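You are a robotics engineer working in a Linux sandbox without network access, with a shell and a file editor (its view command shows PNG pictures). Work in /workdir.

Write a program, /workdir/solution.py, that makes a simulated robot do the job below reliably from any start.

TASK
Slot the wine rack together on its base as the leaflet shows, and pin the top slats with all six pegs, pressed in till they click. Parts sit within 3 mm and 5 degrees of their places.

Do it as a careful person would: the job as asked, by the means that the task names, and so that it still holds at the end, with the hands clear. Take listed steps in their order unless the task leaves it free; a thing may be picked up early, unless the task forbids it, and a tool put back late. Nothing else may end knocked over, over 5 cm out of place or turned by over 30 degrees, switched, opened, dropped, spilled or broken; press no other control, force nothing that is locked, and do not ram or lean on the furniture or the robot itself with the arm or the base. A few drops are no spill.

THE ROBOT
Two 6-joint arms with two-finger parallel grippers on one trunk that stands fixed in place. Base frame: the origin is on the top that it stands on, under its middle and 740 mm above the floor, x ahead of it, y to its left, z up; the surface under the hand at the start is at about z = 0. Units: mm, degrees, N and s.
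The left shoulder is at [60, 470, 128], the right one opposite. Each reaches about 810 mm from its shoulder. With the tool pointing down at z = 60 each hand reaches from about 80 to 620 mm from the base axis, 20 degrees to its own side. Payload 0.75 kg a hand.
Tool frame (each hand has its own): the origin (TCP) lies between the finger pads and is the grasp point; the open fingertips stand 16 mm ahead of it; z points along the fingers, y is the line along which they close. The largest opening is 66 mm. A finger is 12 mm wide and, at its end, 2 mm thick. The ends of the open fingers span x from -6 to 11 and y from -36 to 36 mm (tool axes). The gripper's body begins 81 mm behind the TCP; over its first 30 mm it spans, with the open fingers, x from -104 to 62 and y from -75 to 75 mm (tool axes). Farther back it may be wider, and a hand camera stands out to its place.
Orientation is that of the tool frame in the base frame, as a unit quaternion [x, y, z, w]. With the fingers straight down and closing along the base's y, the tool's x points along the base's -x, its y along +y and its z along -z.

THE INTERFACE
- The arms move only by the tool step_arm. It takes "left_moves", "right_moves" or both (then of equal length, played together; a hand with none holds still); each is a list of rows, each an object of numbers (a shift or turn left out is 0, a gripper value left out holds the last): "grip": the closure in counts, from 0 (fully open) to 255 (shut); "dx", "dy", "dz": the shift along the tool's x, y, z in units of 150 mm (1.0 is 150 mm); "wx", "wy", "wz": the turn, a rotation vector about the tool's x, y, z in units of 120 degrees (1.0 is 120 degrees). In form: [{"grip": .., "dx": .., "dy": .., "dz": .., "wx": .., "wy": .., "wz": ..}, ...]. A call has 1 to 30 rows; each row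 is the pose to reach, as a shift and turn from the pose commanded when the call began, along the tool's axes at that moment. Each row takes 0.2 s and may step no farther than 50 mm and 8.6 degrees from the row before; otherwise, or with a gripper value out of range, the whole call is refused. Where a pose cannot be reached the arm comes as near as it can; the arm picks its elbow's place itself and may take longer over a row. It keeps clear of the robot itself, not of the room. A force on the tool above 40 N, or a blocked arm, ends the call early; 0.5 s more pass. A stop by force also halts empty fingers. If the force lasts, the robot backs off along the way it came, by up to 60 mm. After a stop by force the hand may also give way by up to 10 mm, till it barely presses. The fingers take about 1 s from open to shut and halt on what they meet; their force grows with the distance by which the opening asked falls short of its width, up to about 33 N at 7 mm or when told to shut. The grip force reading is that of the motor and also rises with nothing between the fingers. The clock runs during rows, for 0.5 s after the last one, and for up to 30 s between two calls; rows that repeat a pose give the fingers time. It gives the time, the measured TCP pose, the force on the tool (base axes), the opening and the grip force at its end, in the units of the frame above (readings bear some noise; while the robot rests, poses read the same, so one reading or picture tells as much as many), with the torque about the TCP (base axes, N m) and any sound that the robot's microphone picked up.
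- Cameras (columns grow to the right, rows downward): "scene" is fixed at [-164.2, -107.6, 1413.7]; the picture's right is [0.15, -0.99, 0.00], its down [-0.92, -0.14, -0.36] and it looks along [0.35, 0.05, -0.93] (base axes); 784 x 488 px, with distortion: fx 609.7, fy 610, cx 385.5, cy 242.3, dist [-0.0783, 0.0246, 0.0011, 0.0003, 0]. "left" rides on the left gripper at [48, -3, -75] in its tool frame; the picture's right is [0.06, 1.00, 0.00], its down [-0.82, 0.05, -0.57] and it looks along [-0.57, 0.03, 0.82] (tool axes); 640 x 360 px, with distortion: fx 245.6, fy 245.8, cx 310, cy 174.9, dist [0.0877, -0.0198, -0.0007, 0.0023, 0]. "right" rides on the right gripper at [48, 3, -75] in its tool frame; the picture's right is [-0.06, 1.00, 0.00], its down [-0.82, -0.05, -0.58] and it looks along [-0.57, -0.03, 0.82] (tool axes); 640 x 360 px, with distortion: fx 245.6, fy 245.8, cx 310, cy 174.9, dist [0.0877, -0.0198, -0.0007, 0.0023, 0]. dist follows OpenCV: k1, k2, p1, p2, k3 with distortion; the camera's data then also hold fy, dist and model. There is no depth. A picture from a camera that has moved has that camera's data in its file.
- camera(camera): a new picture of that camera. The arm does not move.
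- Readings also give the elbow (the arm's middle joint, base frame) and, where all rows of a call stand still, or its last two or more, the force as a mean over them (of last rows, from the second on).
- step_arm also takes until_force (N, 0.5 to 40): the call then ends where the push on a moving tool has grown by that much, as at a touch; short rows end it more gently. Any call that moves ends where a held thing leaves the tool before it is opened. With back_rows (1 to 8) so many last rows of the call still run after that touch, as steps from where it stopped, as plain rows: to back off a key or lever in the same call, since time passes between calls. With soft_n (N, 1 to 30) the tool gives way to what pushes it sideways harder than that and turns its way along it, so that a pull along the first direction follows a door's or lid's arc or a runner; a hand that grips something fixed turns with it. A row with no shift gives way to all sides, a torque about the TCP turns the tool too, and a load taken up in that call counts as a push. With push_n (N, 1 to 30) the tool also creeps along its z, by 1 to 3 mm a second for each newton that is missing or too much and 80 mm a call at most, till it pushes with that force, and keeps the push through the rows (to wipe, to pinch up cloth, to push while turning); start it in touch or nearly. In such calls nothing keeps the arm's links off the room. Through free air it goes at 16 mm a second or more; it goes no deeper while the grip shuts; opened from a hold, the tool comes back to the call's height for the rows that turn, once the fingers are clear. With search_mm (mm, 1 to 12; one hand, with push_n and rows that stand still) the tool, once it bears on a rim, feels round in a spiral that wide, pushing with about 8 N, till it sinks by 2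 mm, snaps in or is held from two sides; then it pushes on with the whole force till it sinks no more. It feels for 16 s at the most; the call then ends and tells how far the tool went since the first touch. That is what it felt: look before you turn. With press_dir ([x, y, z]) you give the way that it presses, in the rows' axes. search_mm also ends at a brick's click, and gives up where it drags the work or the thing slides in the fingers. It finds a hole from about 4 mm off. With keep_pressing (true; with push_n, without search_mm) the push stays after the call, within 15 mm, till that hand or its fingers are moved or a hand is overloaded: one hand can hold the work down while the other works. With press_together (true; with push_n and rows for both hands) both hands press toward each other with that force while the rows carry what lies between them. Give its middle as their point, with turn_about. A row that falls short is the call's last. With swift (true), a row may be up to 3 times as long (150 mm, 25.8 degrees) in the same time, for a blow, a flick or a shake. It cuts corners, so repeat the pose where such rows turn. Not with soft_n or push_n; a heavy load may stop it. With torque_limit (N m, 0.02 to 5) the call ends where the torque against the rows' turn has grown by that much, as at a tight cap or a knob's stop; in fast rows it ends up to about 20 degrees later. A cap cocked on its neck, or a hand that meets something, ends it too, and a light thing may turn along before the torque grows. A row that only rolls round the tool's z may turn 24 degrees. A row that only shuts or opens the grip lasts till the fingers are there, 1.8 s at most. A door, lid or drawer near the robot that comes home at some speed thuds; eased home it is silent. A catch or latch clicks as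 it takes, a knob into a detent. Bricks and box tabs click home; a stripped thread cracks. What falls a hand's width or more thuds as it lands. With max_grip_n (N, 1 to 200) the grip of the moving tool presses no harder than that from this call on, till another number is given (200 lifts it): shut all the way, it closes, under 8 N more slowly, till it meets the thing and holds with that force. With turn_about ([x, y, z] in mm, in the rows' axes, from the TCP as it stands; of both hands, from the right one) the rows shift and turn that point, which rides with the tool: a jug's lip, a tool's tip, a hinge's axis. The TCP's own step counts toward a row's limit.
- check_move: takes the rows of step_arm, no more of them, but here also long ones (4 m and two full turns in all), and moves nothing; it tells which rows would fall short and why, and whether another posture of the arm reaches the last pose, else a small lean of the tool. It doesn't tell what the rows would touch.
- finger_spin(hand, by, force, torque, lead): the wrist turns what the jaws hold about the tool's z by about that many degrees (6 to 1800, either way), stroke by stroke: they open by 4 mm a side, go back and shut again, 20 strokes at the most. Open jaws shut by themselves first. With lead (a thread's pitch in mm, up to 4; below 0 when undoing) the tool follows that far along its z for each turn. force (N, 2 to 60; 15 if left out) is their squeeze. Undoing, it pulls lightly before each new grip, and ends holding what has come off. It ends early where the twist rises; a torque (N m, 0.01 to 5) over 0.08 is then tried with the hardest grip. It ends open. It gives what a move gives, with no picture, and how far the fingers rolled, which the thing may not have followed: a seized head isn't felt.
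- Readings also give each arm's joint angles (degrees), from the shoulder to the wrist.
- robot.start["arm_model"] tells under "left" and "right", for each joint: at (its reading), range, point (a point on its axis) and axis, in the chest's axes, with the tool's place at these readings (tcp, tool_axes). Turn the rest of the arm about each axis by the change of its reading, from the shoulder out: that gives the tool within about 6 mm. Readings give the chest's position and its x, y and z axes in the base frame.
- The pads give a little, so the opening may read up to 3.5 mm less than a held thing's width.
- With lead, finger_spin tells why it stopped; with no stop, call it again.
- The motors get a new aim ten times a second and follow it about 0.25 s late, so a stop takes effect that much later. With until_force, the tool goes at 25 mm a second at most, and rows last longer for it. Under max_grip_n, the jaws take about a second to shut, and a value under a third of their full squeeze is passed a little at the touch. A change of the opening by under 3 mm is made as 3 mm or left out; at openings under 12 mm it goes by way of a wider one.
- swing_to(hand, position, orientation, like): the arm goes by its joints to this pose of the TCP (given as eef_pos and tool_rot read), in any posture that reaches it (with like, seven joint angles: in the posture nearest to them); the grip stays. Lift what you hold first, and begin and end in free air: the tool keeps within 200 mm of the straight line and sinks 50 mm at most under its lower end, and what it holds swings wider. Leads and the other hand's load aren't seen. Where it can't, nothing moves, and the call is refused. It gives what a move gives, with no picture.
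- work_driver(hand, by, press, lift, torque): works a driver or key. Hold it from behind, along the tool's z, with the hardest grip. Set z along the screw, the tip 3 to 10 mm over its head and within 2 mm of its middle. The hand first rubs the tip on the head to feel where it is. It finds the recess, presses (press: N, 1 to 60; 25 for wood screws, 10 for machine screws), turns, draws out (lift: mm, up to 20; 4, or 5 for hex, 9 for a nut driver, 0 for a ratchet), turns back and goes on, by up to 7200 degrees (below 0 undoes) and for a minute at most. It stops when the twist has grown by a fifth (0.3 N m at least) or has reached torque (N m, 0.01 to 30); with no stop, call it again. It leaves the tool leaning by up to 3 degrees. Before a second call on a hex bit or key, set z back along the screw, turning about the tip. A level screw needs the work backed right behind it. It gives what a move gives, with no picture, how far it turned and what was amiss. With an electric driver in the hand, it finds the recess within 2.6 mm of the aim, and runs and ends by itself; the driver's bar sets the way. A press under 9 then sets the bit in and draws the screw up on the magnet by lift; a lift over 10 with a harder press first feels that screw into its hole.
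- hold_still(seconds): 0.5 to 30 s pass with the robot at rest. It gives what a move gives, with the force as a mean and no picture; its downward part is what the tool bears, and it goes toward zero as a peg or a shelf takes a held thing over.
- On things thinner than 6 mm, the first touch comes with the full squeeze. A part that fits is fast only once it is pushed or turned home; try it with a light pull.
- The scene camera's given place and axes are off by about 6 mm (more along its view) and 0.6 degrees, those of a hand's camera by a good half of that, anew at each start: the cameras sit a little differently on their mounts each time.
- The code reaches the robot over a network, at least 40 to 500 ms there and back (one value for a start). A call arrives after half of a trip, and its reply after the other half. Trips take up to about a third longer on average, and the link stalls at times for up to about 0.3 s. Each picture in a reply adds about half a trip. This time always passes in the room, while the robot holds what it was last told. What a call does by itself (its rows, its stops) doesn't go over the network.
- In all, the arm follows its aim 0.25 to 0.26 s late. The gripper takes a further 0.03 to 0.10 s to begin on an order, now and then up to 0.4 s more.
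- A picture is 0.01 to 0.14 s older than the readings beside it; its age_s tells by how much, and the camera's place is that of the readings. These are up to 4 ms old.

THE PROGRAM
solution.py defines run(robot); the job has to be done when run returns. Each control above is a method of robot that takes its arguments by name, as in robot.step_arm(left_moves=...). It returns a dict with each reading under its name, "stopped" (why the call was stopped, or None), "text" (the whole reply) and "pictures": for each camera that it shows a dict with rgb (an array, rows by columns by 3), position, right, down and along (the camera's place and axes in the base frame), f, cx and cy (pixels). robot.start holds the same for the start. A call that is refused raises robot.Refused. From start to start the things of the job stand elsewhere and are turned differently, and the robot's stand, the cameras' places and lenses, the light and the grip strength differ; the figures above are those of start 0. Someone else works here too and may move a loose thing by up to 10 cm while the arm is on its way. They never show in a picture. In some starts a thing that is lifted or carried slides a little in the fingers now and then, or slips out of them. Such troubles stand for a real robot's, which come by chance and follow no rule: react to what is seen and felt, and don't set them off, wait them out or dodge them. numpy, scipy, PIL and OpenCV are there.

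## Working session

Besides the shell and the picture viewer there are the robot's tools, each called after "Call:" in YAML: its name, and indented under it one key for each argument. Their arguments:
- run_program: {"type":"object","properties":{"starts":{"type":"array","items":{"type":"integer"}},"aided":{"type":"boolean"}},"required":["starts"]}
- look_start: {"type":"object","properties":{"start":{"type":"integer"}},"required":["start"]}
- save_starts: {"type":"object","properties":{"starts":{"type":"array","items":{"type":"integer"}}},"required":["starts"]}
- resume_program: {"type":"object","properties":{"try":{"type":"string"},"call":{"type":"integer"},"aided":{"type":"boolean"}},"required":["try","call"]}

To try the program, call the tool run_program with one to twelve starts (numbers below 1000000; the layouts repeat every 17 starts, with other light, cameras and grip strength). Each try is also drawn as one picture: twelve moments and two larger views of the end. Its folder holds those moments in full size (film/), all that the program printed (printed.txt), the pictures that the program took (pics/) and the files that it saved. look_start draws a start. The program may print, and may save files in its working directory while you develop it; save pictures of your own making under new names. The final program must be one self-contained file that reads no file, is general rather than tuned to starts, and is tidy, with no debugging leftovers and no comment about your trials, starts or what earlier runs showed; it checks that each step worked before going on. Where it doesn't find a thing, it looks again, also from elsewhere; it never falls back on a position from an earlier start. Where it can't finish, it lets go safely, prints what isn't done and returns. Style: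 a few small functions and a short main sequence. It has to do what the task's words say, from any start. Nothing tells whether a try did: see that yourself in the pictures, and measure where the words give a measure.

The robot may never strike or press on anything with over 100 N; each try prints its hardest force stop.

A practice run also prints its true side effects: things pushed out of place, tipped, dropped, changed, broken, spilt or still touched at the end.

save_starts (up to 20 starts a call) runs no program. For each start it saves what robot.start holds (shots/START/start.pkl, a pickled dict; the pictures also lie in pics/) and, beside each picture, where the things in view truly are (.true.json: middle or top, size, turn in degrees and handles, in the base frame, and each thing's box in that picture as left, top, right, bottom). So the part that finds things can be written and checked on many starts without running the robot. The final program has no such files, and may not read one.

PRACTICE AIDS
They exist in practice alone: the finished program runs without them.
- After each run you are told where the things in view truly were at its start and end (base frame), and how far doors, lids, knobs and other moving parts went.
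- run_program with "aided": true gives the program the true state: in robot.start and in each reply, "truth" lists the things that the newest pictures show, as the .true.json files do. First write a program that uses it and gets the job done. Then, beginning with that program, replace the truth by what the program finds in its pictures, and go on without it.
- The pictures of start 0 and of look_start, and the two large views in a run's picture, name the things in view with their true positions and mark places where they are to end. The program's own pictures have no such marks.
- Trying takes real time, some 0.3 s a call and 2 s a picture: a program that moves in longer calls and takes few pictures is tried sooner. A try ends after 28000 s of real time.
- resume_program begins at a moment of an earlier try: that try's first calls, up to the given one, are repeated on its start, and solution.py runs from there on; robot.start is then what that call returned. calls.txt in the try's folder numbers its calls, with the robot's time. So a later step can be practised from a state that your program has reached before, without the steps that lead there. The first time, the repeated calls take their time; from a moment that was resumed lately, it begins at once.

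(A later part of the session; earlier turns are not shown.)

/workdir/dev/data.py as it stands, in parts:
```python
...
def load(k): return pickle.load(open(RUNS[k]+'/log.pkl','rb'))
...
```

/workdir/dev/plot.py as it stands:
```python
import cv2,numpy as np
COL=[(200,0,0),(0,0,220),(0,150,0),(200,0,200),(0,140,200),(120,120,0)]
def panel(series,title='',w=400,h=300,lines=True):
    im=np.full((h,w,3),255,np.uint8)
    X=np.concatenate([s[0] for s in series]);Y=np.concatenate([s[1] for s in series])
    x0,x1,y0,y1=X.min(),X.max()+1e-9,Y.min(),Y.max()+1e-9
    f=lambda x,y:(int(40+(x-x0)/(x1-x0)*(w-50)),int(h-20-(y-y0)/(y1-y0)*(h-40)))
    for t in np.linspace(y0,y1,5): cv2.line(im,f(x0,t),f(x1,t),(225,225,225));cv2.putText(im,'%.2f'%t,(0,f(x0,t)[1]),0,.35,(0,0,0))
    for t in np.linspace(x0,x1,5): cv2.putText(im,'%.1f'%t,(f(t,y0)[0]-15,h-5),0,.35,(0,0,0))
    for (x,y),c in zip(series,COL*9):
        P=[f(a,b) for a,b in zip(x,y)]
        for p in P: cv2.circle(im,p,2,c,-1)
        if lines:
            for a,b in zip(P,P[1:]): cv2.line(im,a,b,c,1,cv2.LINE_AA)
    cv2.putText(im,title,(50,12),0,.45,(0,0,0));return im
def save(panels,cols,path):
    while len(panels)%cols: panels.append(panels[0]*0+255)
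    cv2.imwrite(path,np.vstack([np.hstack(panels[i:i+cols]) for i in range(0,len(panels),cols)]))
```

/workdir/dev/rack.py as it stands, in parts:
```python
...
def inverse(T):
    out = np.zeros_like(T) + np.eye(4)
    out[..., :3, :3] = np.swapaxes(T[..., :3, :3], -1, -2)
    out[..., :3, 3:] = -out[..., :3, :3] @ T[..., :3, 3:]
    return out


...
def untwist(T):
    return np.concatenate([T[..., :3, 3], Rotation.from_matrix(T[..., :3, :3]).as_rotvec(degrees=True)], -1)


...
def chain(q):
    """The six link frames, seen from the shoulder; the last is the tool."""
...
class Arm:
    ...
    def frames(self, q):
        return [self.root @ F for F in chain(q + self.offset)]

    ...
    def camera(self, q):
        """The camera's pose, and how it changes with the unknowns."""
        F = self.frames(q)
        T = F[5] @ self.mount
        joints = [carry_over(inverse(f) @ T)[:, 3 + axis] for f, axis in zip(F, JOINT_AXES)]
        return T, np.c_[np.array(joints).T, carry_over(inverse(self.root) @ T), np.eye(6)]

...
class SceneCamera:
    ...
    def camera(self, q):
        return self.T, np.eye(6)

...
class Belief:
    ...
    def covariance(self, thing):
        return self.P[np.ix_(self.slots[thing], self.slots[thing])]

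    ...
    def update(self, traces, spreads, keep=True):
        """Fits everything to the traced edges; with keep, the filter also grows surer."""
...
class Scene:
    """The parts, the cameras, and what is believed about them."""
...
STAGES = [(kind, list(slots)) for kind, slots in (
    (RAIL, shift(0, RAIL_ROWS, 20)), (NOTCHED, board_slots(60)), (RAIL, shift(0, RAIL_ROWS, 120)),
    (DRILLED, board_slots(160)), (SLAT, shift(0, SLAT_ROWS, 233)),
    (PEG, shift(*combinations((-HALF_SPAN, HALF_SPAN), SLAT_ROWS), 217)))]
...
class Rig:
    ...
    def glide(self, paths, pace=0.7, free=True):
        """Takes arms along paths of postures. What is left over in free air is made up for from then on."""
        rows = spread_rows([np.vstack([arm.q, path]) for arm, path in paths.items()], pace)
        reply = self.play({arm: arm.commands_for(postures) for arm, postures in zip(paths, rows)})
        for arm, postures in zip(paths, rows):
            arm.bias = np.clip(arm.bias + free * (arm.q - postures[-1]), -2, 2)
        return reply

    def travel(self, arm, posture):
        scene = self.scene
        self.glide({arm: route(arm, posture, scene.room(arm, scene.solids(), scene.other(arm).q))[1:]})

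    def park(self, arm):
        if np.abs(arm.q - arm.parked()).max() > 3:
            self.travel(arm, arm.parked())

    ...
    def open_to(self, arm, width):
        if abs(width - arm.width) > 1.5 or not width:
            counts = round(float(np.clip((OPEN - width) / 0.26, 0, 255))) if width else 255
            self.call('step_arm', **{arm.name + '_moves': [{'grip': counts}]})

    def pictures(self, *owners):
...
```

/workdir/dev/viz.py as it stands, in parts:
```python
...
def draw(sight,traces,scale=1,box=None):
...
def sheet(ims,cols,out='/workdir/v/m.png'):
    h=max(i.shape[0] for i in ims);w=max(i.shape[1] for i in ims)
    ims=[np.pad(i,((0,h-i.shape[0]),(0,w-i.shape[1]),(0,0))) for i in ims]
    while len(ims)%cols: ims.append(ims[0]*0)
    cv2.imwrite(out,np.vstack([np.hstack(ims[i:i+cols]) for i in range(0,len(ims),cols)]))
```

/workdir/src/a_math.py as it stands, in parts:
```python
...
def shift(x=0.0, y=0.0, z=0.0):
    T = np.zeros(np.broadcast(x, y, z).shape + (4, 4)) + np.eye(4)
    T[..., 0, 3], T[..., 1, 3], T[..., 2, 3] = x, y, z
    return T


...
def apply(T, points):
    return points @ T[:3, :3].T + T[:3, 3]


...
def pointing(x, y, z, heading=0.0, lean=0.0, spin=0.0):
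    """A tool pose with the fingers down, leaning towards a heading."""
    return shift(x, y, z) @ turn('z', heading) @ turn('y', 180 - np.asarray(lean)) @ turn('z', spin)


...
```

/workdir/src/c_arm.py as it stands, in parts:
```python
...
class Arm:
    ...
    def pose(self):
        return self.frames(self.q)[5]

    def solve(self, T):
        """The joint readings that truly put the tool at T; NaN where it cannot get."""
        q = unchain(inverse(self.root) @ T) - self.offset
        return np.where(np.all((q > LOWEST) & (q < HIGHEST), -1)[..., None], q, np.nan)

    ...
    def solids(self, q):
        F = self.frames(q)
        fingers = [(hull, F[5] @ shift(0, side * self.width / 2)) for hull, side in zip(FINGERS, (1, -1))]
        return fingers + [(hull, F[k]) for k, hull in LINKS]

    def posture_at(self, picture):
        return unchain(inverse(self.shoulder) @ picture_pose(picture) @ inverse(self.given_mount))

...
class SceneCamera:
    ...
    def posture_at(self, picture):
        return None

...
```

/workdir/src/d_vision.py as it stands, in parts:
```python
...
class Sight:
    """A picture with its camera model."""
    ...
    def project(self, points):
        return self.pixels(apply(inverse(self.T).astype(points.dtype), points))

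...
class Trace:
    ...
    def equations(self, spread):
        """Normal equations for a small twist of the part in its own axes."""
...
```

View /tmp/p.png

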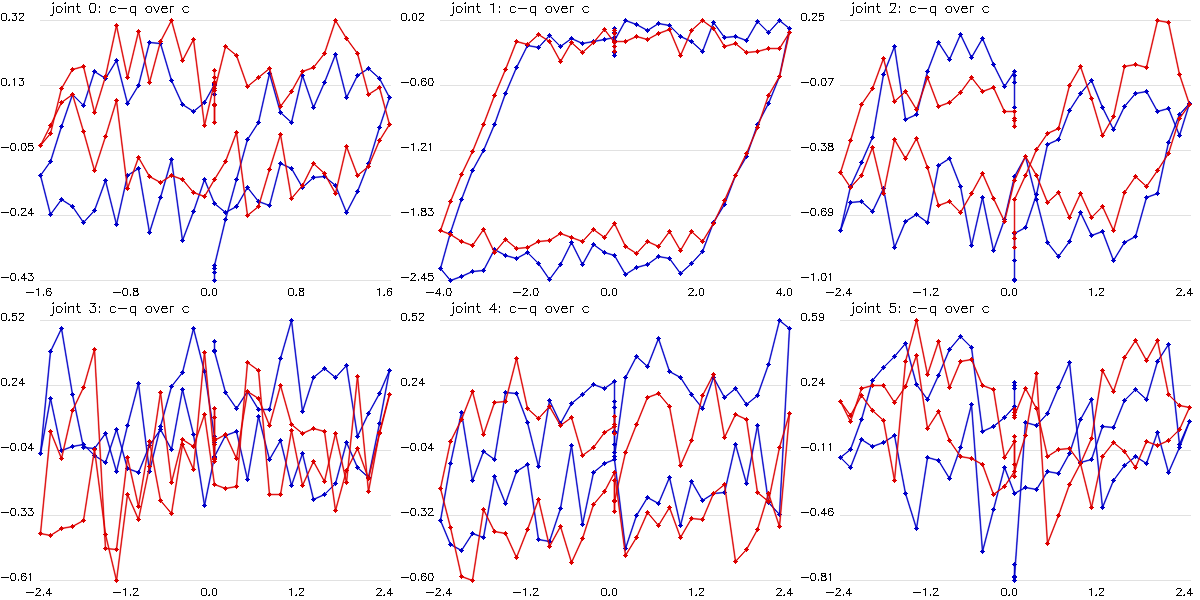

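```bash
cd /workdir; cat > dev/a3.py <<'E'
import pickle,sys,numpy as np
from plot import *
from rack import *
R=pickle.load(open(sys.argv[1]+'/rec.pkl','rb'))
D=pickle.load(open(sys.argv[1]+'/data.pkl','rb'))[-len(R):]
d=np.array([r[0] for r in R]);e=np.array([r[1] for r in R])
np.set_printoptions(precision=2,suppress=True,linewidth=200)
ja=np.array([r[3] for r in R])[:,:,[0,1,3,4,5,6]]*np.array([[-1,1,1,-1,1,-1],[1]*6])
q=np.array([[a['q'] for a in x['arms']] for x in D]);c=np.array([[a['c'] for a in x['arms']] for x in D])
print('mean',(q-ja).mean(0),'sd',(q-ja).std(0))
for a in (0,1):
    t=untwist(inverse(chain(ja[:,a]))[5]@chain(q[:,a])[5]);print(t.mean(0),t.std(0))
    print(t[:12])
save([panel([(d[:,j],c[:,a,j]-ja[:,a,j]) for a in (0,1)],'joint %d: c-q over c'%j) for j in range(6)],3,'/tmp/p.png')
E
sed -i 's/inverse(chain(ja\[:,a\]))\[5\]/inverse(chain(ja[:,a])[5])/' dev/a3.py; python3 dev/a3.py runs/009_start2
```

```text
mean [[-0.   -0.1   0.13  0.01 -0.08 -0.05]
 [ 0.02 -0.1   0.13 -0.03 -0.09  0.08]] sd [[0.03 0.05 0.07 0.05 0.08 0.07]
 [0.04 0.04 0.06 0.09 0.07 0.1 ]]
[ 0.3   0.05 -0.14 -0.   -0.05 -0.04] [0.2  0.25 0.3  0.05 0.07 0.06]
[[ 0.27 -0.06 -0.19  0.03 -0.06 -0.09]
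 [ 0.31 -0.09 -0.34 -0.   -0.07  0.02]
 [ 0.56 -0.16  0.01 -0.01  0.03  0.02]
 [ 0.05  0.52 -0.01 -0.03  0.03 -0.07]
 [ 0.42  0.38 -0.06 -0.04 -0.09 -0.11]
 [ 0.28 -0.03 -0.16  0.05 -0.13 -0.15]
 [ 0.18  0.08  0.22 -0.04 -0.04 -0.03]
 [ 0.01  0.27 -0.56  0.04 -0.19 -0.09]
 [ 0.39  0.13  0.   -0.02 -0.03 -0.02]
 [ 0.56 -0.02  0.28  0.04  0.08 -0.06]
 [ 0.57  0.16  0.24  0.05  0.09 -0.06]
 [ 0.15  0.01 -0.33  0.03 -0.08 -0.04]]
[ 0.23  0.03 -0.3  -0.   -0.06  0.04] [0.25 0.25 0.28 0.06 0.06 0.06]
[[ 0.66 -0.02 -0.14  0.03 -0.01  0.04]
 [ 0.43  0.12 -0.2   0.03 -0.01  0.04]
 [ 0.73  0.18  0.12  0.07 -0.05 -0.03]
 [-0.21  0.22 -0.69  0.06 -0.15 -0.01]
 [-0.04  0.13 -0.15  0.05 -0.13  0.01]
 [-0.05 -0.14 -0.79 -0.02 -0.15  0.03]
 [-0.21  0.28 -0.68  0.01 -0.28  0.08]
 [ 0.04 -0.01 -0.2   0.07 -0.13 -0.  ]
 [ 0.05 -0.06 -0.38  0.04 -0.07  0.01]
 [ 0.56  0.47 -0.14 -0.1   0.02  0.03]
 [ 0.33 -0.06 -0.02 -0.02 -0.03  0.03]
 [ 0.29  0.25 -0.24 -0.04 -0.09  0.07]]
```

View /tmp/p.png

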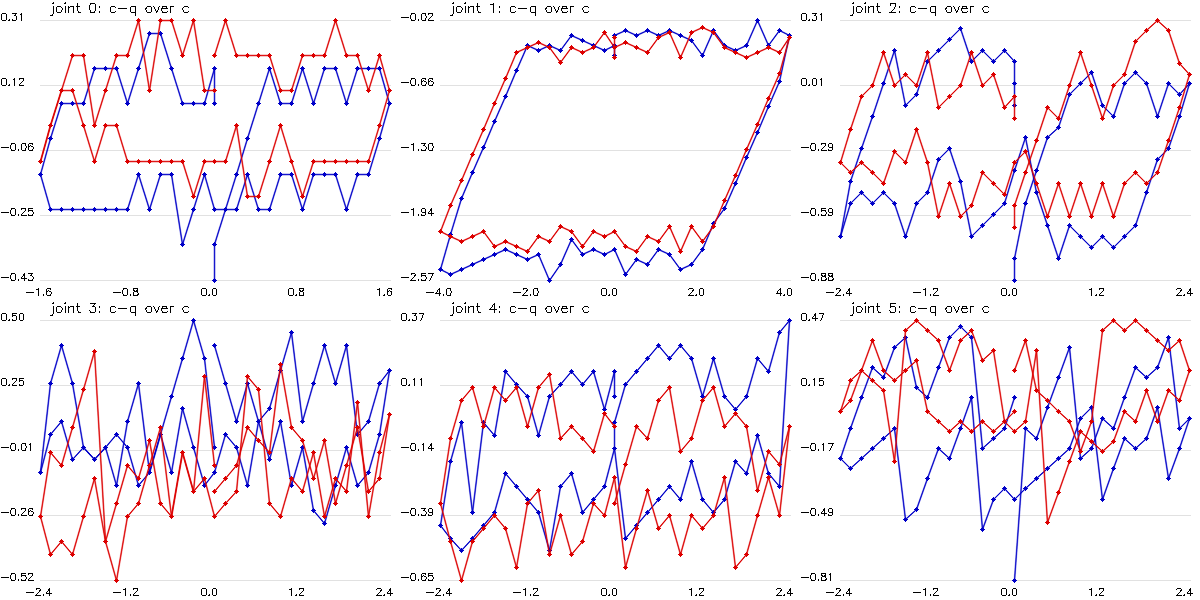

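```bash
cd /workdir; cat > dev/snap.py <<'E'
import pickle,sys,numpy as np
import rack
from rack import *
np.set_printoptions(precision=2,suppress=True,linewidth=200)
KINDS={k.name:k for k in vars(rack).values() if isinstance(k,Kind)};SLOTS=[T for _,s in STAGES for T in s]
def load(path):
    d=pickle.load(open(path,'rb'));S=Scene(d['start'])
    for p,v in zip(S.parts,d['parts']): vars(p).update(v,kind=KINDS[v['kind']],slot=None if v['slot'] is None else SLOTS[v['slot']])
    for a,v in zip(S.arms,d['arms']): vars(a).update(v)
    S.overview.T,S.belief.P=d['overview'],d['P'];S.table_colour=dict(zip((*S.arms,S.overview),d['colours']))
    return S
E
cat > dev/a4.py <<'E'
from snap import *
import glob
for run in sys.argv[1:]:
  for f in sorted(glob.glob(run+'/snap/*.pkl')):
    S=load(f)
    for a in S.arms[:1]:
        q=np.array([-38,34,83,3,41,-8.]);F=a.frames(q);m=a.mount;a.mount=np.eye(4);T,J=a.camera(q);a.mount=m;J[:,12:]=0
        C=J@S.belief.covariance(a)@J.T
        print(f[-8:],a.name,T[:3,3],'sd',np.sqrt(np.diag(C)),'off',a.offset,'root',untwist(inverse(a.shoulder)@a.root),'mount',untwist(inverse(a.given_mount)@a.mount))
E
python3 dev/a4.py runs/008_start2 runs/008_start1; grep -n "straight\|CARRY\|grip" runs/008_start1/log.txt | head -60
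```

```text
0039.pkl left [504.48 133.69  22.61] sd [0.83 0.83 0.85 0.06 0.04 0.5 ] off [-0.2  -0.01  0.34  0.16  0.8  -0.67] root [ 3.6   0.96  4.24  0.15 -0.03 -0.  ] mount [ 1.33 -3.47  4.04 -0.37 -0.21 -0.2 ]
0058.pkl left [505.2  133.32  21.75] sd [0.73 0.75 0.71 0.05 0.04 0.5 ] off [-0.17  0.01  0.08  0.15  1.02 -0.66] root [ 3.61  0.8   2.57  0.16 -0.   -0.  ] mount [ 1.31 -3.41  3.68 -0.4  -0.21 -0.2 ]
0075.pkl left [505.24 133.16  21.49] sd [0.71 0.73 0.54 0.05 0.04 0.5 ] off [-0.17  0.    0.02  0.15  1.07 -0.66] root [ 3.55  0.75  2.17  0.17  0.02 -0.  ] mount [ 1.27 -3.38  3.51 -0.41 -0.2  -0.2 ]
0104.pkl left [505.19 132.97  20.9 ] sd [0.7  0.72 0.49 0.04 0.04 0.5 ] off [-0.17  0.11 -0.08  0.14  1.11 -0.67] root [ 3.23  0.76  1.76  0.15 -0.   -0.  ] mount [ 1.25 -3.09  3.49 -0.39 -0.2  -0.19]
0140.pkl left [505.11 132.98  20.93] sd [0.39 0.57 0.43 0.04 0.04 0.5 ] off [-0.16  0.1  -0.06  0.14  1.08 -0.66] root [ 3.18  0.72  1.78  0.14 -0.   -0.  ] mount [ 1.3  -3.04  3.52 -0.38 -0.21 -0.2 ]
0039.pkl left [505.35 144.51  21.57] sd [0.82 0.86 0.83 0.06 0.04 0.5 ] off [ 1.22 -0.28  0.2  -2.01  2.31 -0.1 ] root [ 2.85  3.36  2.12 -0.29  0.35 -0.  ] mount [ 1.46 -0.98 -4.11 -0.17  0.02 -0.04]
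0064.pkl left [505.89 144.64  21.9 ] sd [0.73 0.77 0.64 0.05 0.04 0.5 ] off [ 1.27 -0.34  0.14 -2.03  2.4  -0.08] root [ 3.01  3.19  1.79 -0.26  0.34 -0.  ] mount [ 1.42 -1.15 -3.95 -0.18  0.01 -0.04]
0083.pkl left [505.75 144.9   21.56] sd [0.7  0.75 0.59 0.05 0.04 0.5 ] off [ 1.27 -0.33  0.18 -2.06  2.38 -0.08] root [ 3.1   3.36  1.87 -0.23  0.34 -0.  ] mount [ 1.39 -1.02 -3.96 -0.16  0.01 -0.04]
0103.pkl left [505.66 144.9   21.42] sd [0.67 0.74 0.44 0.05 0.04 0.5 ] off [ 1.26 -0.32  0.25 -2.05  2.32 -0.09] root [ 3.12  3.29  1.69 -0.25  0.29 -0.  ] mount [ 1.34 -0.82 -4.22 -0.16  0.01 -0.04]
0123.pkl left [505.7  144.87  21.32] sd [0.67 0.74 0.44 0.05 0.05 0.5 ] off [ 1.25 -0.35  0.24 -2.08  2.34 -0.09] root [ 3.22  3.35  1.52 -0.21  0.3  -0.  ] mount [ 1.22 -0.84 -4.2  -0.16  0.01 -0.04]
2:[39 65s] CARRY left p15 [506.   33.1   6.4] -> [510.8 289.    6.3] relay cost 8.5 lean 20/20 at [-10.5   0.   31.2] cpu 23
3:[40 88s]   grip l 28.0 -> 28.0
6:[44 96s]   straight l d [-1.5 -2.2  9.3] err [ -3.2   1.1 -10.8] [0.2 1.  0.1] F [ 7.3 -7.5 -0.8] 
7:[45 98s]   straight l d [ 3.2 -1.1 10.8] err [1.9 0.5 3.6] [-0.2 -0.2 -0.1] F [-0.1  0.4 -3. ] 
8:[46 100s]   straight l d [-1.9 -0.5 -3.6] err [-1.6 -0.7 -2.5] [ 0.  -0.   0.1] F [ 4.6 -4.9  0.9] 
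9:[47 101s]   straight l d [1.6 0.7 2.5] err [1.1 0.  3.1] [ 0.3 -0.3 -0.2] F [-4.4  4.8 -1.5] 
10:[48 104s]   straight l d [  8.6  -8.7 -49.8] err [ 1.3 -0.7  6.8] [-0.1 -0.7 -0.1] F [-4.9  7.5  0.6] 
11:[49 105s]   straight l d [-1.3  0.7 -7.8] err [ 0.7 -0.7  2. ] [-0.2 -0.3  0.2] F [-2.6  3.6  0.7] 
12:[50 106s]   straight l d [-0.7  0.7 -2. ] err [-0.4 -1.3  0.5] [ 0.3 -0.1  0.3] F [ 5.1 -6.8  9.7] 
13:[51 108s]   straight l d [ 0.4  1.3 -0.5] err [-0.8 -0.6  0.6] [-0. -0. -0.] F [ 4.2 -4.   3.4] 
14:[52 109s]   straight l d [ 0.8  0.6 -0.6] err [-0.9 -0.2  0.5] [ 0.   0.1 -0. ] F [-5.   3.   3.4] 
15:[53 111s]   grip l 0 -> 14.3
16:[54 113s]   straight l d [ 0.  0. 30.] err [  0.1   2.4 -10.6] [ 0.   1.4 -0.3] F [-1.   0.2 -2.5] 
18:[57 122s]   straight l d [  1.   -0.7 -27.4] err [0.6 0.1 1.8] [0.3 0.1 0. ] F [ 1.5 -0.6  2.1] 
19:[58 123s]   straight l d [-0.6 -0.1 -1.8] err [ 0.2  0.5 -0.8] [-0.  -0.1  0.1] F [-5.7  3.1  0.5] 
20:[59 125s]   straight l d [-0.2 -0.5  0.8] err [-0.7 -0.4 -0.2] [-0.4  0.1 -0. ] F [ 0.4 -0.7 -1.9] 
21:[60 126s]   straight l d [0.7 0.4 0.2] err [-0.6 -0.3 -2. ] [0.1 0.  0.4] F [ 4.4 -1.6 -0.9] 
22:[61 128s]   straight l d [ 0.6  0.3 -4.7] err [-0.7  1.   0.8] [-0.2 -0.3 -0.2] F [-2.5  0.8  1.6] CONTACT
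23:[62 129s]   grip l 28.0 -> 27.3
24:[63 131s]   straight l d [  0.1 -13.   47.7] err [ 0.9  0.2 -2.6] [-0.1 -0.5  0.1] F [-0.1  0.1 -2.4] 
26:[64 131s] CARRY left p16 [241.1 223.8   6.4] -> [225.2 101.9   6.3] relay cost 8.4 lean 5/5 at [-9.5  0.  33.8] cpu 24
27:[64 131s]   grip l 28.0 -> 28.3
30:[69 145s]   straight l d [ 0.8 -0.1 -5. ] err [ 0.9 -0.9 -0.3] [-0.5 -0.1  0.4] F [-2.2  3.2  0.1] 
31:[70 146s]   straight l d [-0.9  0.9  0.3] err [-0.3 -0.1  0.1] [ 0.1  0.1 -0.2] F [-3.   3.2 -0.9] 
32:[71 149s]   straight l d [  0.7   3.4 -49. ] err [-0.7  0.9 -0.3] [ 0.2  0.3 -0.4] F [ 0.7 -0.3  3. ] 
33:[72 150s]   straight l d [ 0.7 -0.9 -0.7] err [-0.1  0.6 -0.5] [-0.  -0.2  0.3] F [ 0.3 -1.4  7.7] 
34:[73 152s]   grip l 0 -> 14.3
35:[74 154s]   straight l d [ 0.  0. 30.] err [ 0.7 -2.   0.6] [-0.2 -0.2 -0.2] F [ 0.3  0.6 -3.1] 
37:[76 161s]   straight l d [  0.4  -1.3 -24.2] err [-0.6  1.4 -0.7] [-0.2  0.4  0.1] F [ 0.1 -0.7  2.2] 
38:[77 162s]   straight l d [ 0.6 -1.4  0.7] err [ 2.  -1.2  0.1] [ 0.1 -0.4  0.2] F [-0.2  1.1 -1.3] 
39:[78 164s]   straight l d [-2.   1.2 -0.1] err [-2.2  1.5 -2.4] [-0.2  0.1 -0.3] F [ 1.9 -3.7 -1.2] 
40:[79 165s]   straight l d [ 2.2 -1.5  2.4] err [ 1.4 -3.4  3.4] [ 0.4 -0.  -0.2] F [-1.1  1.6 -2.6] 
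41:[80 167s]   straight l d [ -1.4   3.4 -10.1] err [-0.2  1.1  1. ] [0.  0.2 0.2] F [ 0.7  0.  13.5] CONTACT
42:[81 168s]   grip l 28.0 -> 27.3
43:[82 171s]   straight l d [ 3.3  0.8 49.9] err [ 0.4  1.5 -3. ] [-0.4  0.1 -0.2] F [ 0.   1.3 -2.7] 
46:[83 171s] CARRY left p17 [612.   12.8   6.3] -> [114.2 112.2   6.3] relay cost 9.4 lean 50/50 at [-5.9 -0.  43.2] cpu 26
47:[83 171s]   grip l 28.0 -> 28.3
50:[87 180s]   straight l d [ 29.1   0.2 -36.3] err [-1.9 -1.2  1.3] [0.3 0.4 0.2] F [-6.9  8.9  2.4] 
51:[88 182s]   straight l d [ 1.9  1.2 -2.3] err [ 1.  -1.1  2.4] [ 0.1 -0.6 -0.1] F [-5.   5.2  2.4] 
52:[89 183s]   straight l d [-1.   1.1 -2.4] err [ 1.  -0.6  2.3] [ 0.1 -0.6  0.1] F [  7.4 -11.2   3.2] 
53:[90 184s]   straight l d [-1.   0.6 -2.3] err [ 0.6 -0.7  2.1] [ 0.2 -0.6  0.2] F [  9.3 -11.9   9.1] 
54:[91 186s]   straight l d [-0.6  0.7 -2.1] err [0.8 0.1 2.3] [ 0.1  0.2 -0.2] F [-3.9  5.8  5.2] 
55:[92 187s]   grip l 0 -> 14.3
56:[93 189s]   straight l d [ 0.  0. 30.] err [ -4.3   3.9 -23.5] [-0.9  2.1  0.7] F [-0.3  1.4 -2.7] 
58:[96 200s]   straight l d [ -4.9   4.4 -32.3] err [-1.6  1.2  0.1] [-0.1  0.1  0.2] F [1.1 0.8 2.4] 
59:[97 202s]   straight l d [ 1.6 -1.2 -0.1] err [ 1.5 -1.4 -0.1] [ 0.1 -0.1  0.4] F [-3.2  3.7  0.3] 
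60:[98 203s]   straight l d [-1.5  1.4  0.1] err [-1.1  0.8 -1.6] [ 0.1  0.  -0.6] F [ 3.  -3.3 -2.5] 
61:[99 205s]   straight l d [ 1.1 -0.8  1.6] err [ 0.8 -1.3  0.7] [-0.1  0.3  0.1] F [-1.1  0.1 -4.2] 
62:[100 206s]   straight l d [-0.8  1.3 -7.4] err [-0.3  1.1  1.5] [-0.5 -0.1  0.1] F [0.7 0.4 5.8] CONTACT
63:[101 208s]   grip l 28.0 -> 26.9
64:[102 210s]   straight l d [27.2 10.3 36.5] err [-1.2  0.8 -0.7] [0.2 0.  0.3] F [-0.9  0.3 -2.8] 
66:[103 210s] CARRY left p18 [529.  193.6   6.4] -> [111.  206.4   6.3] relay cost 8.5 lean 5/5 at [-9.5  0.  33.8] cpu 27
67:[103 210s]   grip l 28.0 -> 28.3
70:[108 225s]   straight l d [0.3 1.  0.7] err [-2.6  1.3 -8.1] [-1.   0.1 -0.3] F [ 8.7 -5.2  0.4] 
71:[109 226s]   straight l d [ 2.6 -1.3  8.1] err [ 0.2  0.2 -0.4] [-0.  -0.6  0.2] F [ 0.3 -0.4 -1.8] 
72:[110 229s]   straight l d [  1.1   2.9 -48.4] err [ 0.9 -0.9  7.5] [0.7 0.2 0.2] F [ 1.  -0.3  1.9] 
73:[111 230s]   straight l d [-0.9  0.9 -8.5] err [-0.2  0.7 -1. ] [ 0.1  0.2 -0.1] F [-5.8  3.3  2.2] 
74:[112 232s]   straight l d [ 0.2 -0.7  1. ] err [ 1.8 -0.5  1.2] [0.2 0.1 0.1] F [-7.3  4.  -0.1] 
75:[113 233s]   straight l d [-1.8  0.5 -1.2] err [ 0.2 -0.1 -0.5] [ 0.  -0.2  0. ] F [ 8.9 -3.5  2.1] 
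76:[114 234s]   grip l 0 -> 14.3
```

```bash
cd /workdir; ls runs/008_start2/pics | tail -30 | tr '\n' ' '; ls runs/008_start2/ov | tr '\n' ' '; cat runs/008_start2/pics/$(ls runs/008_start2/pics | grep json | tail -1) | head -c 900; cat dev/viz.py
```

```text
111_right.json 111_right.png 118_left.json 118_left.png 119_right.json 119_right.png 122_left.json 122_left.png 123_right.json 123_right.png 129_left.json 129_left.png 130_scene.json 130_scene.png 144_left.json 144_left.png 145_right.json 145_right.png 150_left.json 150_left.png 151_right.json 151_right.png 158_left.json 158_left.png 159_right.json 159_right.png 162_left.json 162_left.png 163_right.json 163_right.png 0043_left.jpg 0043_scene.jpg 0058_left.jpg 0061_left.jpg 0061_scene.jpg 0075_left.jpg 0078_left.jpg 0078_scene.jpg 0089_left.jpg 0089_right.jpg 0093_left.jpg 0093_right.jpg 0100_left.jpg 0100_right.jpg 0104_left.jpg 0104_right.jpg 0110_left.jpg 0110_scene.jpg 0123_left.jpg 0123_right.jpg 0129_left.jpg 0129_right.jpg 0136_left.jpg 0136_right.jpg 0140_left.jpg 0140_right.jpg {"position": [228.2, -48.5, 147.5], "right": [-0.4919, 0.8706, 0.0126], "down": [0.1574, 0.0747, 0.9848], "along": [0.8564, 0.4863, -0.1738], "f": 245.6, "cx": 310.0, "cy": 174.9, "fy": 245.8, "dist": [0.0877, -0.0198, -0.0007, 0.0023, 0], "model": "radial", "age_s": 0.126}from rack import *
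def draw(sight,traces,scale=1,box=None):
    x0,y0,x1,y1=box or (0,0,*sight.size)
    im=cv2.resize(np.clip(sight.image,0,255).astype(np.uint8)[y0:y1,x0:x1,::-1],None,fx=scale,fy=scale,interpolation=cv2.INTER_CUBIC)
    for t in traces:
        if t.sight is sight:
            t.place();e,c=t.match(1)
            for u,a,b in zip(t.at,e,c):
                cv2.circle(im,tuple(np.round((u-[x0,y0]+.5)*scale-.5).astype(int)),int(scale>=2),(0,255,0) if abs(a)<1 and b>.15 else (255,0,0),-1)
    return im
def sheet(ims,cols,out='/workdir/v/m.png'):
    h=max(i.shape[0] for i in ims);w=max(i.shape[1] for i in ims)
    ims=[np.pad(i,((0,h-i.shape[0]),(0,w-i.shape[1]),(0,0))) for i in ims]
    while len(ims)%cols: ims.append(ims[0]*0)
    cv2.imwrite(out,np.vstack([np.hstack(ims[i:i+cols]) for i in range(0,len(ims),cols)]))
```

```bash
cd /workdir; cat >> dev/snap.py <<'E'
import json,glob,os
from PIL import Image
def pic(path):
    d=json.load(open(path[:-4]+'.json'));d['rgb']=np.array(Image.open(path).convert('RGB'));return d
def hull_lines(h):
    H=ConvexHull(h.corners);out=set()
    for i,(s,nb) in enumerate(zip(H.simplices,H.neighbors)):
        for k in range(3):
            if H.equations[i,:3]@H.equations[nb[k],:3]<.999: out.add(tuple(sorted(np.delete(s,k))))
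    return [h.corners[list(e)] for e in out]
E
cat > dev/a5.py <<'E'
from snap import *
import viz
run='runs/008_start2';S=load(run+'/snap/0140.pkl');L,R=S.arms
ims=[]
for l,r,w in ((110,111,14.3),(122,123,23.2),(150,151,14.3),(162,163,23.2)):
    pl,pr=pic(run+'/pics/%03d_left.png'%l),pic(run+'/pics/%03d_right.png'%r)
    L.q,R.q,L.width=L.posture_at(pl),R.posture_at(pr),w
    for s in (Sight(R,pr,S.arms),Sight(L,pl,S.arms)):
        c=s.project(L.pose()[None,:3,3])[0];x0,y0=np.clip((c-[50,45]).astype(int),0,[540,270])
        im=viz.draw(s,[],4,(x0,y0,x0+100,y0+90));im=(255*(im/255)**.6).astype(np.uint8)
        for h,T in L.solids(L.q)[:2]:
            for e in hull_lines(h):
                for u in s.project(apply(T,np.linspace(*e,12))): cv2.circle(im,tuple(np.round((u-[x0,y0]+.5)*4-.5).astype(int)),1,(0,255,0),-1)
        ims.append(im)
viz.sheet(ims[::2]+ims[1::2],4,'/tmp/p.png')
E
python3 dev/a5.py
```

```text
(no output)
```

View /tmp/p.png

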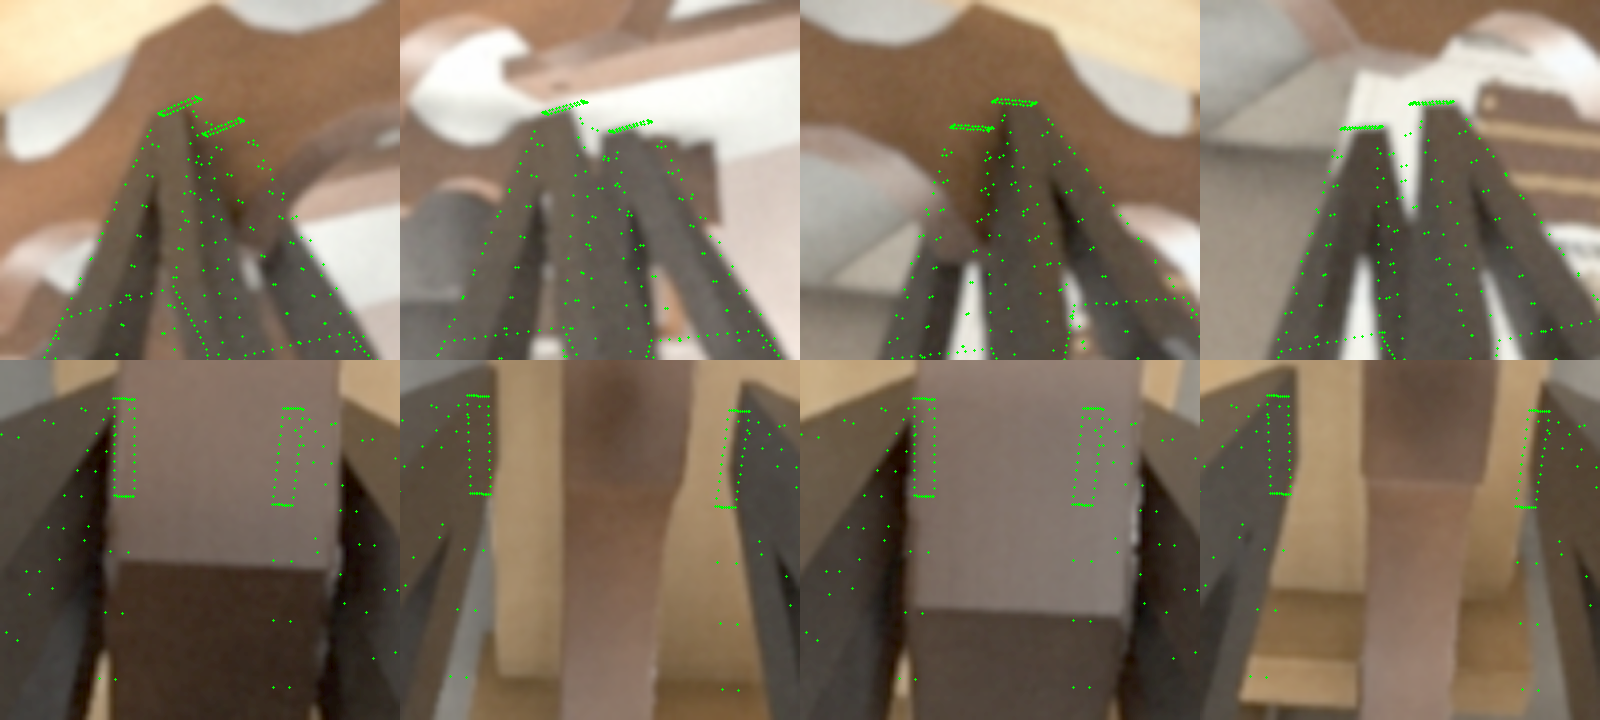

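```bash
cd /workdir; cat > dev/s1.py <<'E'
import pickle
L,R=rig.arms
rig.pictures(*rig.arms)
rig.park(L);rig.park(R)
rec=[]
rig.open_to(R,28)
for lean,spin in ((0,0),(25,0),(45,0),(45,170),(25,170),(0,170)):
    T=pointing(430,-560,16*np.cos(np.radians(lean))+5.5*np.sin(np.radians(lean)),-15,lean,spin)
    R.bias*=0
    rig.travel(R,R.solve(shift(0,0,40)@T))
    for z in (12,7,5,3.5,2,.5,-1,-4,-8,-14,-20):
        R.bias*=0
        try: r=rig.glide({R:R.solve(shift(0,0,z)@T)},.2,False)
        except Trouble as e: break
        log(lean,spin,z,'at',R.pose()[:3,3]-T[:3,3],'F',np.array(r['right_force']),np.array(r['right_torque'])*10,'c-q',R.command-R.q)
        rec.append((lean,spin,z,R.q,R.command,r['right_force'],r['right_torque']))
        if r['right_force'][2]>22: break
    rig.glide({R:R.solve(shift(0,0,40)@T)},.5,False)
pickle.dump(rec,open('rec.pkl','wb'))
E
echo '{"resume":"/workdir/runs/008_start2/snap/0140.pkl","script":"/workdir/dev/s1.py"}' > dev/cfg.json
```

```text
(no output)
```

Call:
resume_program:
  try: "runs/008_start2"
  call: 140
  aided: true

```text
start 2: the program ran to its end; ended at 314 s after 27 calls; force stops 0; side effects: none; picture: runs/010_start2/film.png
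truly, at the start (base frame, mm): wine rack base middle [360.0, 68.0, 18.0], turned -98.0 degrees; scalloped rail middle [104.0, 320.0, 28.0], turned -168.0 degrees; scalloped rail middle [270.0, 395.0, 28.0], turned -94.0 degrees; notched side board middle [193.0, -167.0, 38.0], turned -99.0 degrees; notched side board middle [281.0, -167.0, 38.0], turned -95.0 degrees; scalloped rail middle [337.0, 386.0, 28.0], turned -94.0 degrees; scalloped rail middle [418.0, 417.0, 28.0], turned 104.0 degrees; drilled side board middle [347.0, -156.0, 38.0], turned -97.0 degrees; drilled side board middle [400.0, -160.0, 38.0], turned -90.0 degrees; top slat middle [121.0, 142.0, 6.0], turned -111.0 degrees; top slat middle [502.0, 390.0, 6.0], turned -93.0 degrees; top slat middle [337.0, -394.0, 6.0], turned 133.0 degrees; oak peg middle [480.0, -307.0, 6.0], turned 78.0 degrees; oak peg middle [557.0, -211.0, 6.0], turned 95.0 degrees; oak peg middle [491.0, -32.0, 6.0], turned 160.0 degrees; oak peg middle [513.0, 122.0, 6.0], turned 25.0 degrees
truly, at the end (base frame, mm): wine rack base middle [360.0, 68.0, 18.0], turned -98.0 degrees; scalloped rail middle [104.0, 320.0, 28.0], turned -168.0 degrees; scalloped rail middle [270.0, 395.0, 28.0], turned -94.0 degrees; notched side board middle [193.0, -167.0, 38.0], turned -99.0 degrees; notched side board middle [281.0, -167.0, 38.0], turned -95.0 degrees; scalloped rail middle [418.0, 60.0, 48.0], turned 82.0 degrees; scalloped rail middle [303.0, 76.0, 48.0], turned 82.0 degrees; drilled side board middle [347.0, -156.0, 38.0], turned -97.0 degrees; drilled side board middle [400.0, -160.0, 38.0], turned -90.0 degrees; top slat middle [121.0, 142.0, 6.0], turned -111.0 degrees; top slat middle [502.0, 390.0, 6.0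], turned -93.0 degrees; top slat middle [337.0, -394.0, 6.0], turned 133.0 degrees; oak peg middle [480.0, -307.0, 6.0], turned 78.0 degrees; oak peg middle [557.0, -211.0, 6.0], turned 95.0 degrees; oak peg middle [491.0, -32.0, 6.0], turned 160.0 degrees; oak peg middle [387.0, 270.0, 6.0], turned -32.0 degrees
^^^^^^^^^^^
  File "<string>", line 10, in <module>
  File "/workdir/dev/hooks.py", line 19, in w
    r=orig(*a,**k)
  File "solution.py", line 1297, in travel
    self.glide({arm: route(arm, posture, scene.room(arm, scene.solids(), scene.other(arm).q))[1:]})
                     ~~~~~^^^^^^^^^^^^^^^^^^^^^^^^^^^^^^^^^^^^^^^^^^^^^^^^^^^^^^^^^^^^^^^^^^^
  File "solution.py", line 995, in route
    raise NoWay('out of reach of the %s arm' % arm.name)
<run_path>.NoWay: out of reach of the right arm

calls 167 clock 314.0 cpu 1
home r7 r9
```

```bash
cd /workdir; cat runs/010_start2/log.txt
```

```text
[143 271s]   travel l [265.6 440.9 317.9] err [-4.2  0.4  6.5]
[144 276s]   travel r [ 266.7 -442.   312.3] err [-2.2  0.3  2.8]
[145 277s]   grip r 28 -> 28.0
[146 281s]   travel r [ 428.5 -560.3   55.9] err [-1.5 -0.3 -0.1]
[147 283s] 0 0 12 at [-0.7 -0.2 12. ] F [1.2 0.  3.1] [0.4 1.4 0. ] c-q [ 0.2 -0.2  0.2 -0.1 -0.5  0.2]
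[148 284s] 0 0 7 at [-1.3  0.3  6.2] F [-0.7 -0.1  3.3] [0.7 1.7 0. ] c-q [ 0.1 -0.2  0.1 -0.1 -0.4  0.1]
[149 286s] 0 0 5 at [-1.2  0.6  4.4] F [-3.6  0.2  0.7] [ 0.3  1.1 -0.2] c-q [ 0.1 -0.3 -0.3  0.  -0.6 -0. ]
[150 287s] 0 0 3.5 at [-1.1  0.2  2.7] F [-0.4  0.   1.9] [0.7 1.4 0. ] c-q [-0.1 -0.1 -0.1  0.1 -0.1 -0.2]
[151 289s] 0 0 2 at [ 1.2 -0.6  3.3] F [-4.2  0.8  1.1] [0.3 0.6 0.1] c-q [-0.  -0.1 -0.7  0.1 -0.2 -0.1]
[152 290s] 0 0 0.5 at [-0.8  0.1 -0. ] F [ 1.8 -0.8  4.6] [0.9 1.1 0. ] c-q [ 0.  -0.1 -0.1  0.1 -0.  -0. ]
[153 292s] 0 0 -1 at [0.8 0.1 0.2] F [-3.6  0.6  1.2] [0.5 1.5 0. ] c-q [ 0.1  0.  -0.9 -0.1 -0.  -0. ]
[154 293s] 0 0 -4 at [ 2.1 -0.1 -0.2] F [ 2.8  0.6 14.4] [1.7 2.9 0.4] c-q [-0.1  0.4  0.1  0.   0.  -0.2]
[155 294s] 0 0 -8 at [ 2.1 -0.1 -0.3] F [-0.6  1.9 22.6] [3.1 4.4 0.7] c-q [-0.2  1.   0.2 -0.2 -0.4 -0.2]
[157 299s]   travel r [ 429.7 -558.4   57.1] err [-0.3  1.6  0.3]
[158 300s] 25 0 12 at [-0.8  0.2 12.4] F [ 1.2 -0.3  1.9] [0.5 1.7 0.1] c-q [-0.1  0.  -0.  -0.7 -0.2  0.8]
[159 302s] 25 0 7 at [-1.2  0.1  6.7] F [0.4 0.  2.5] [ 0.3  1.7 -0.1] c-q [ 0.3 -0.1 -0.  -0.9 -0.2  0.7]
[160 303s] 25 0 5 at [1.3 0.4 6.8] F [-3.2  0.7  1.2] [0.5 1.7 0.1] c-q [ 0.2 -0.  -0.7 -0.8 -0.2  1. ]
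[161 305s] 25 0 3.5 at [-0.7  0.8  4.3] F [1.2 0.3 2.4] [0.4 1.5 0.4] c-q [ 0.1  0.   0.1 -0.7 -0.4  0.9]
[162 306s] 25 0 2 at [ 0.7 -0.1  3.6] F [-2.5 -0.1  2.1] [ 0.6  2.  -0.4] c-q [ 0.1  0.  -0.7 -0.2 -0.3  0.2]
[163 308s] 25 0 0.5 at [-0.2 -0.1  1.7] F [ 0.1 -0.7  4.5] [ 0.4  1.7 -0.5] c-q [ 0.2  0.1  0.1 -0.2 -0.3  0.2]
[164 309s] 25 0 -1 at [-0.2 -0.1  1.6] F [-7.6  1.7  7. ] [-0.5  0.9 -1. ] c-q [ 0.2  0.3 -0.2 -0.2 -0.6  0. ]
[165 311s] 25 0 -4 at [-0.2  0.   1.2] F [-10.5   2.6  21.5] [ 0.9  5.1 -0.7] c-q [ 0.1  0.8  0.   0.2 -0.6 -0.5]
[166 312s] 25 0 -8 at [0.1 0.3 1.1] F [-16.3   4.5  32. ] [-2.3  7.7 -2.8] c-q [-0.1  1.5  0.  -0.2 -0.9  0.1]
[167 314s] Traceback (most recent call last):
  File "/workdir/dev/hooks.py", line 109, in run
    if cfg.get('script'): exec(open(cfg['script']).read(),dict(G,rig=st['rig'],robot=robot,snapshot=snapshot))
                          ~~~~^^^^^^^^^^^^^^^^^^^^^^^^^^^^^^^^^^^^^^^^^^^^^^^^^^^^^^^^^^^^^^^^^^^^^^^^^^^^^^^^
  File "<string>", line 10, in <module>
  File "/workdir/dev/hooks.py", line 19, in w
    r=orig(*a,**k)
  File "solution.py", line 1297, in travel
    self.glide({arm: route(arm, posture, scene.room(arm, scene.solids(), scene.other(arm).q))[1:]})
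                     ~~~~~^^^^^^^^^^^^^^^^^^^^^^^^^^^^^^^^^^^^^^^^^^^^^^^^^^^^^^^^^^^^^^^^^^^
  File "solution.py", line 995, in route
    raise NoWay('out of reach of the %s arm' % arm.name)
<run_path>.NoWay: out of reach of the right arm
```

```bash
cd /workdir; sed -i 's/((0,0),(25,0),(45,0),(45,170),(25,170),(0,170))/((45,0),(25,0),(0,0),(0,165),(25,165),(45,165))/; s/pointing(430,-560/pointing(470+1.5*lean,-580/; s/(12,7,5,3.5,2,.5,-1,-4,-8,-14,-20)/(6,2,-1,-4,-8,-14,-20)/' dev/s1.py
```

```text
(no output)
```

Call:
resume_program:
  try: "runs/008_start2"
  call: 140
  aided: true

```text
start 2: the program ran to its end; ended at 277 s after 5 calls; force stops 0; side effects: none; picture: runs/011_start2/film.png
truly, at the start (base frame, mm): wine rack base middle [360.0, 68.0, 18.0], turned -98.0 degrees; scalloped rail middle [104.0, 320.0, 28.0], turned -168.0 degrees; scalloped rail middle [270.0, 395.0, 28.0], turned -94.0 degrees; notched side board middle [193.0, -167.0, 38.0], turned -99.0 degrees; notched side board middle [281.0, -167.0, 38.0], turned -95.0 degrees; scalloped rail middle [337.0, 386.0, 28.0], turned -94.0 degrees; scalloped rail middle [418.0, 417.0, 28.0], turned 104.0 degrees; drilled side board middle [347.0, -156.0, 38.0], turned -97.0 degrees; drilled side board middle [400.0, -160.0, 38.0], turned -90.0 degrees; top slat middle [121.0, 142.0, 6.0], turned -111.0 degrees; top slat middle [502.0, 390.0, 6.0], turned -93.0 degrees; top slat middle [337.0, -394.0, 6.0], turned 133.0 degrees; oak peg middle [480.0, -307.0, 6.0], turned 78.0 degrees; oak peg middle [557.0, -211.0, 6.0], turned 95.0 degrees; oak peg middle [491.0, -32.0, 6.0], turned 160.0 degrees; oak peg middle [513.0, 122.0, 6.0], turned 25.0 degrees
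truly, at the end (base frame, mm): wine rack base middle [360.0, 68.0, 18.0], turned -98.0 degrees; scalloped rail middle [104.0, 320.0, 28.0], turned -168.0 degrees; scalloped rail middle [270.0, 395.0, 28.0], turned -94.0 degrees; notched side board middle [193.0, -167.0, 38.0], turned -99.0 degrees; notched side board middle [281.0, -167.0, 38.0], turned -95.0 degrees; scalloped rail middle [418.0, 60.0, 48.0], turned 82.0 degrees; scalloped rail middle [303.0, 76.0, 48.0], turned 82.0 degrees; drilled side board middle [347.0, -156.0, 38.0], turned -97.0 degrees; drilled side board middle [400.0, -160.0, 38.0], turned -90.0 degrees; top slat middle [121.0, 142.0, 6.0], turned -111.0 degrees; top slat middle [502.0, 390.0, 6.0], turned -93.0 degrees; top slat middle [337.0, -394.0, 6.0], turned 133.0 degrees; oak peg middle [480.0, -307.0, 6.0], turned 78.0 degrees; oak peg middle [557.0, -211.0, 6.0], turned 95.0 degrees; oak peg middle [491.0, -32.0, 6.0], turned 160.0 degrees; oak peg middle [387.0, 270.0, 6.0], turned -32.0 degrees
^^^^^^^^^^^
  File "<string>", line 10, in <module>
  File "/workdir/dev/hooks.py", line 19, in w
    r=orig(*a,**k)
  File "solution.py", line 1297, in travel
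    self.glide({arm: route(arm, posture, scene.room(arm, scene.solids(), scene.other(arm).q))[1:]})
                     ~~~~~^^^^^^^^^^^^^^^^^^^^^^^^^^^^^^^^^^^^^^^^^^^^^^^^^^^^^^^^^^^^^^^^^^^
  File "solution.py", line 995, in route
    raise NoWay('out of reach of the %s arm' % arm.name)
<run_path>.NoWay: out of reach of the right arm

calls 145 clock 277.2 cpu 1
home r7 r9
```

```bash
cd /workdir; cat runs/011_start2/log.txt
```

```text
[143 271s]   travel l [265.6 441.3 318.3] err [-4.2  0.8  6.9]
[144 276s]   travel r [ 267.  -441.5  312.8] err [-1.9  0.8  3.3]
[145 277s]   grip r 28 -> 28.0
[145 277s] Traceback (most recent call last):
  File "/workdir/dev/hooks.py", line 109, in run
    if cfg.get('script'): exec(open(cfg['script']).read(),dict(G,rig=st['rig'],robot=robot,snapshot=snapshot))
                          ~~~~^^^^^^^^^^^^^^^^^^^^^^^^^^^^^^^^^^^^^^^^^^^^^^^^^^^^^^^^^^^^^^^^^^^^^^^^^^^^^^^^
  File "<string>", line 10, in <module>
  File "/workdir/dev/hooks.py", line 19, in w
    r=orig(*a,**k)
  File "solution.py", line 1297, in travel
    self.glide({arm: route(arm, posture, scene.room(arm, scene.solids(), scene.other(arm).q))[1:]})
                     ~~~~~^^^^^^^^^^^^^^^^^^^^^^^^^^^^^^^^^^^^^^^^^^^^^^^^^^^^^^^^^^^^^^^^^^^
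  File "solution.py", line 995, in route
    raise NoWay('out of reach of the %s arm' % arm.name)
<run_path>.NoWay: out of reach of the right arm
```

```bash
cd /workdir; cat > dev/a5.py <<'E'
from snap import *
S=load('runs/008_start2/snap/0140.pkl');L,R=S.arms
for lean,spin in ((45,0),(25,0),(0,0),(0,180),(25,180),(45,180)):
    print(R.solve(shift(0,0,np.array([-20,40]))@pointing(430,-560,16,60,lean,spin)).round().tolist())
E
python3 dev/a5.py; sed -i 's/165)/180)/g; s/pointing(470+1.5\*lean,-580/pointing(430,-560/; s/,-15,lean/,60,lean/' dev/s1.py
```

```text
[[-36.0, 25.0, 117.0, 56.0, 58.0, -137.0], [-36.0, 16.0, 116.0, 52.0, 64.0, -128.0]]
[[-27.0, 19.0, 117.0, 35.0, 47.0, -113.0], [-27.0, 11.0, 114.0, 31.0, 56.0, -106.0]]
[[-14.0, 18.0, 113.0, 1.0, 48.0, -76.0], [-14.0, 12.0, 109.0, 1.0, 58.0, -76.0]]
[[-14.0, 18.0, 113.0, 1.0, 48.0, 104.0], [-14.0, 12.0, 109.0, 1.0, 58.0, 104.0]]
[[-27.0, 19.0, 117.0, 35.0, 47.0, 67.0], [-27.0, 11.0, 114.0, 31.0, 56.0, 74.0]]
[[-36.0, 25.0, 117.0, 56.0, 58.0, 43.0], [-36.0, 16.0, 116.0, 52.0, 64.0, 52.0]]
```

Call:
resume_program:
  try: "runs/008_start2"
  call: 140
  aided: true

```text
start 2: the program ran to its end; ended at 361 s after 51 calls; force stops 0; side effects: none; picture: runs/012_start2/film.png
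truly, at the start (base frame, mm): wine rack base middle [360.0, 68.0, 18.0], turned -98.0 degrees; scalloped rail middle [104.0, 320.0, 28.0], turned -168.0 degrees; scalloped rail middle [270.0, 395.0, 28.0], turned -94.0 degrees; notched side board middle [193.0, -167.0, 38.0], turned -99.0 degrees; notched side board middle [281.0, -167.0, 38.0], turned -95.0 degrees; scalloped rail middle [337.0, 386.0, 28.0], turned -94.0 degrees; scalloped rail middle [418.0, 417.0, 28.0], turned 104.0 degrees; drilled side board middle [347.0, -156.0, 38.0], turned -97.0 degrees; drilled side board middle [400.0, -160.0, 38.0], turned -90.0 degrees; top slat middle [121.0, 142.0, 6.0], turned -111.0 degrees; top slat middle [502.0, 390.0, 6.0], turned -93.0 degrees; top slat middle [337.0, -394.0, 6.0], turned 133.0 degrees; oak peg middle [480.0, -307.0, 6.0], turned 78.0 degrees; oak peg middle [557.0, -211.0, 6.0], turned 95.0 degrees; oak peg middle [491.0, -32.0, 6.0], turned 160.0 degrees; oak peg middle [513.0, 122.0, 6.0], turned 25.0 degrees
truly, at the end (base frame, mm): wine rack base middle [360.0, 68.0, 18.0], turned -98.0 degrees; scalloped rail middle [104.0, 320.0, 28.0], turned -168.0 degrees; scalloped rail middle [270.0, 395.0, 28.0], turned -94.0 degrees; notched side board middle [193.0, -167.0, 38.0], turned -99.0 degrees; notched side board middle [281.0, -167.0, 38.0], turned -95.0 degrees; scalloped rail middle [418.0, 60.0, 48.0], turned 82.0 degrees; scalloped rail middle [303.0, 76.0, 48.0], turned 82.0 degrees; drilled side board middle [347.0, -156.0, 38.0], turned -97.0 degrees; drilled side board middle [400.0, -160.0, 38.0], turned -90.0 degrees; top slat middle [121.0, 142.0, 6.0], turned -111.0 degrees; top slat middle [502.0, 390.0, 6.0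], turned -93.0 degrees; top slat middle [337.0, -394.0, 6.0], turned 133.0 degrees; oak peg middle [480.0, -307.0, 6.0], turned 78.0 degrees; oak peg middle [557.0, -211.0, 6.0], turned 95.0 degrees; oak peg middle [491.0, -32.0, 6.0], turned 160.0 degrees; oak peg middle [387.0, 270.0, 6.0], turned -32.0 degrees
calls 191 clock 360.3 cpu 1
home r7 r9
```

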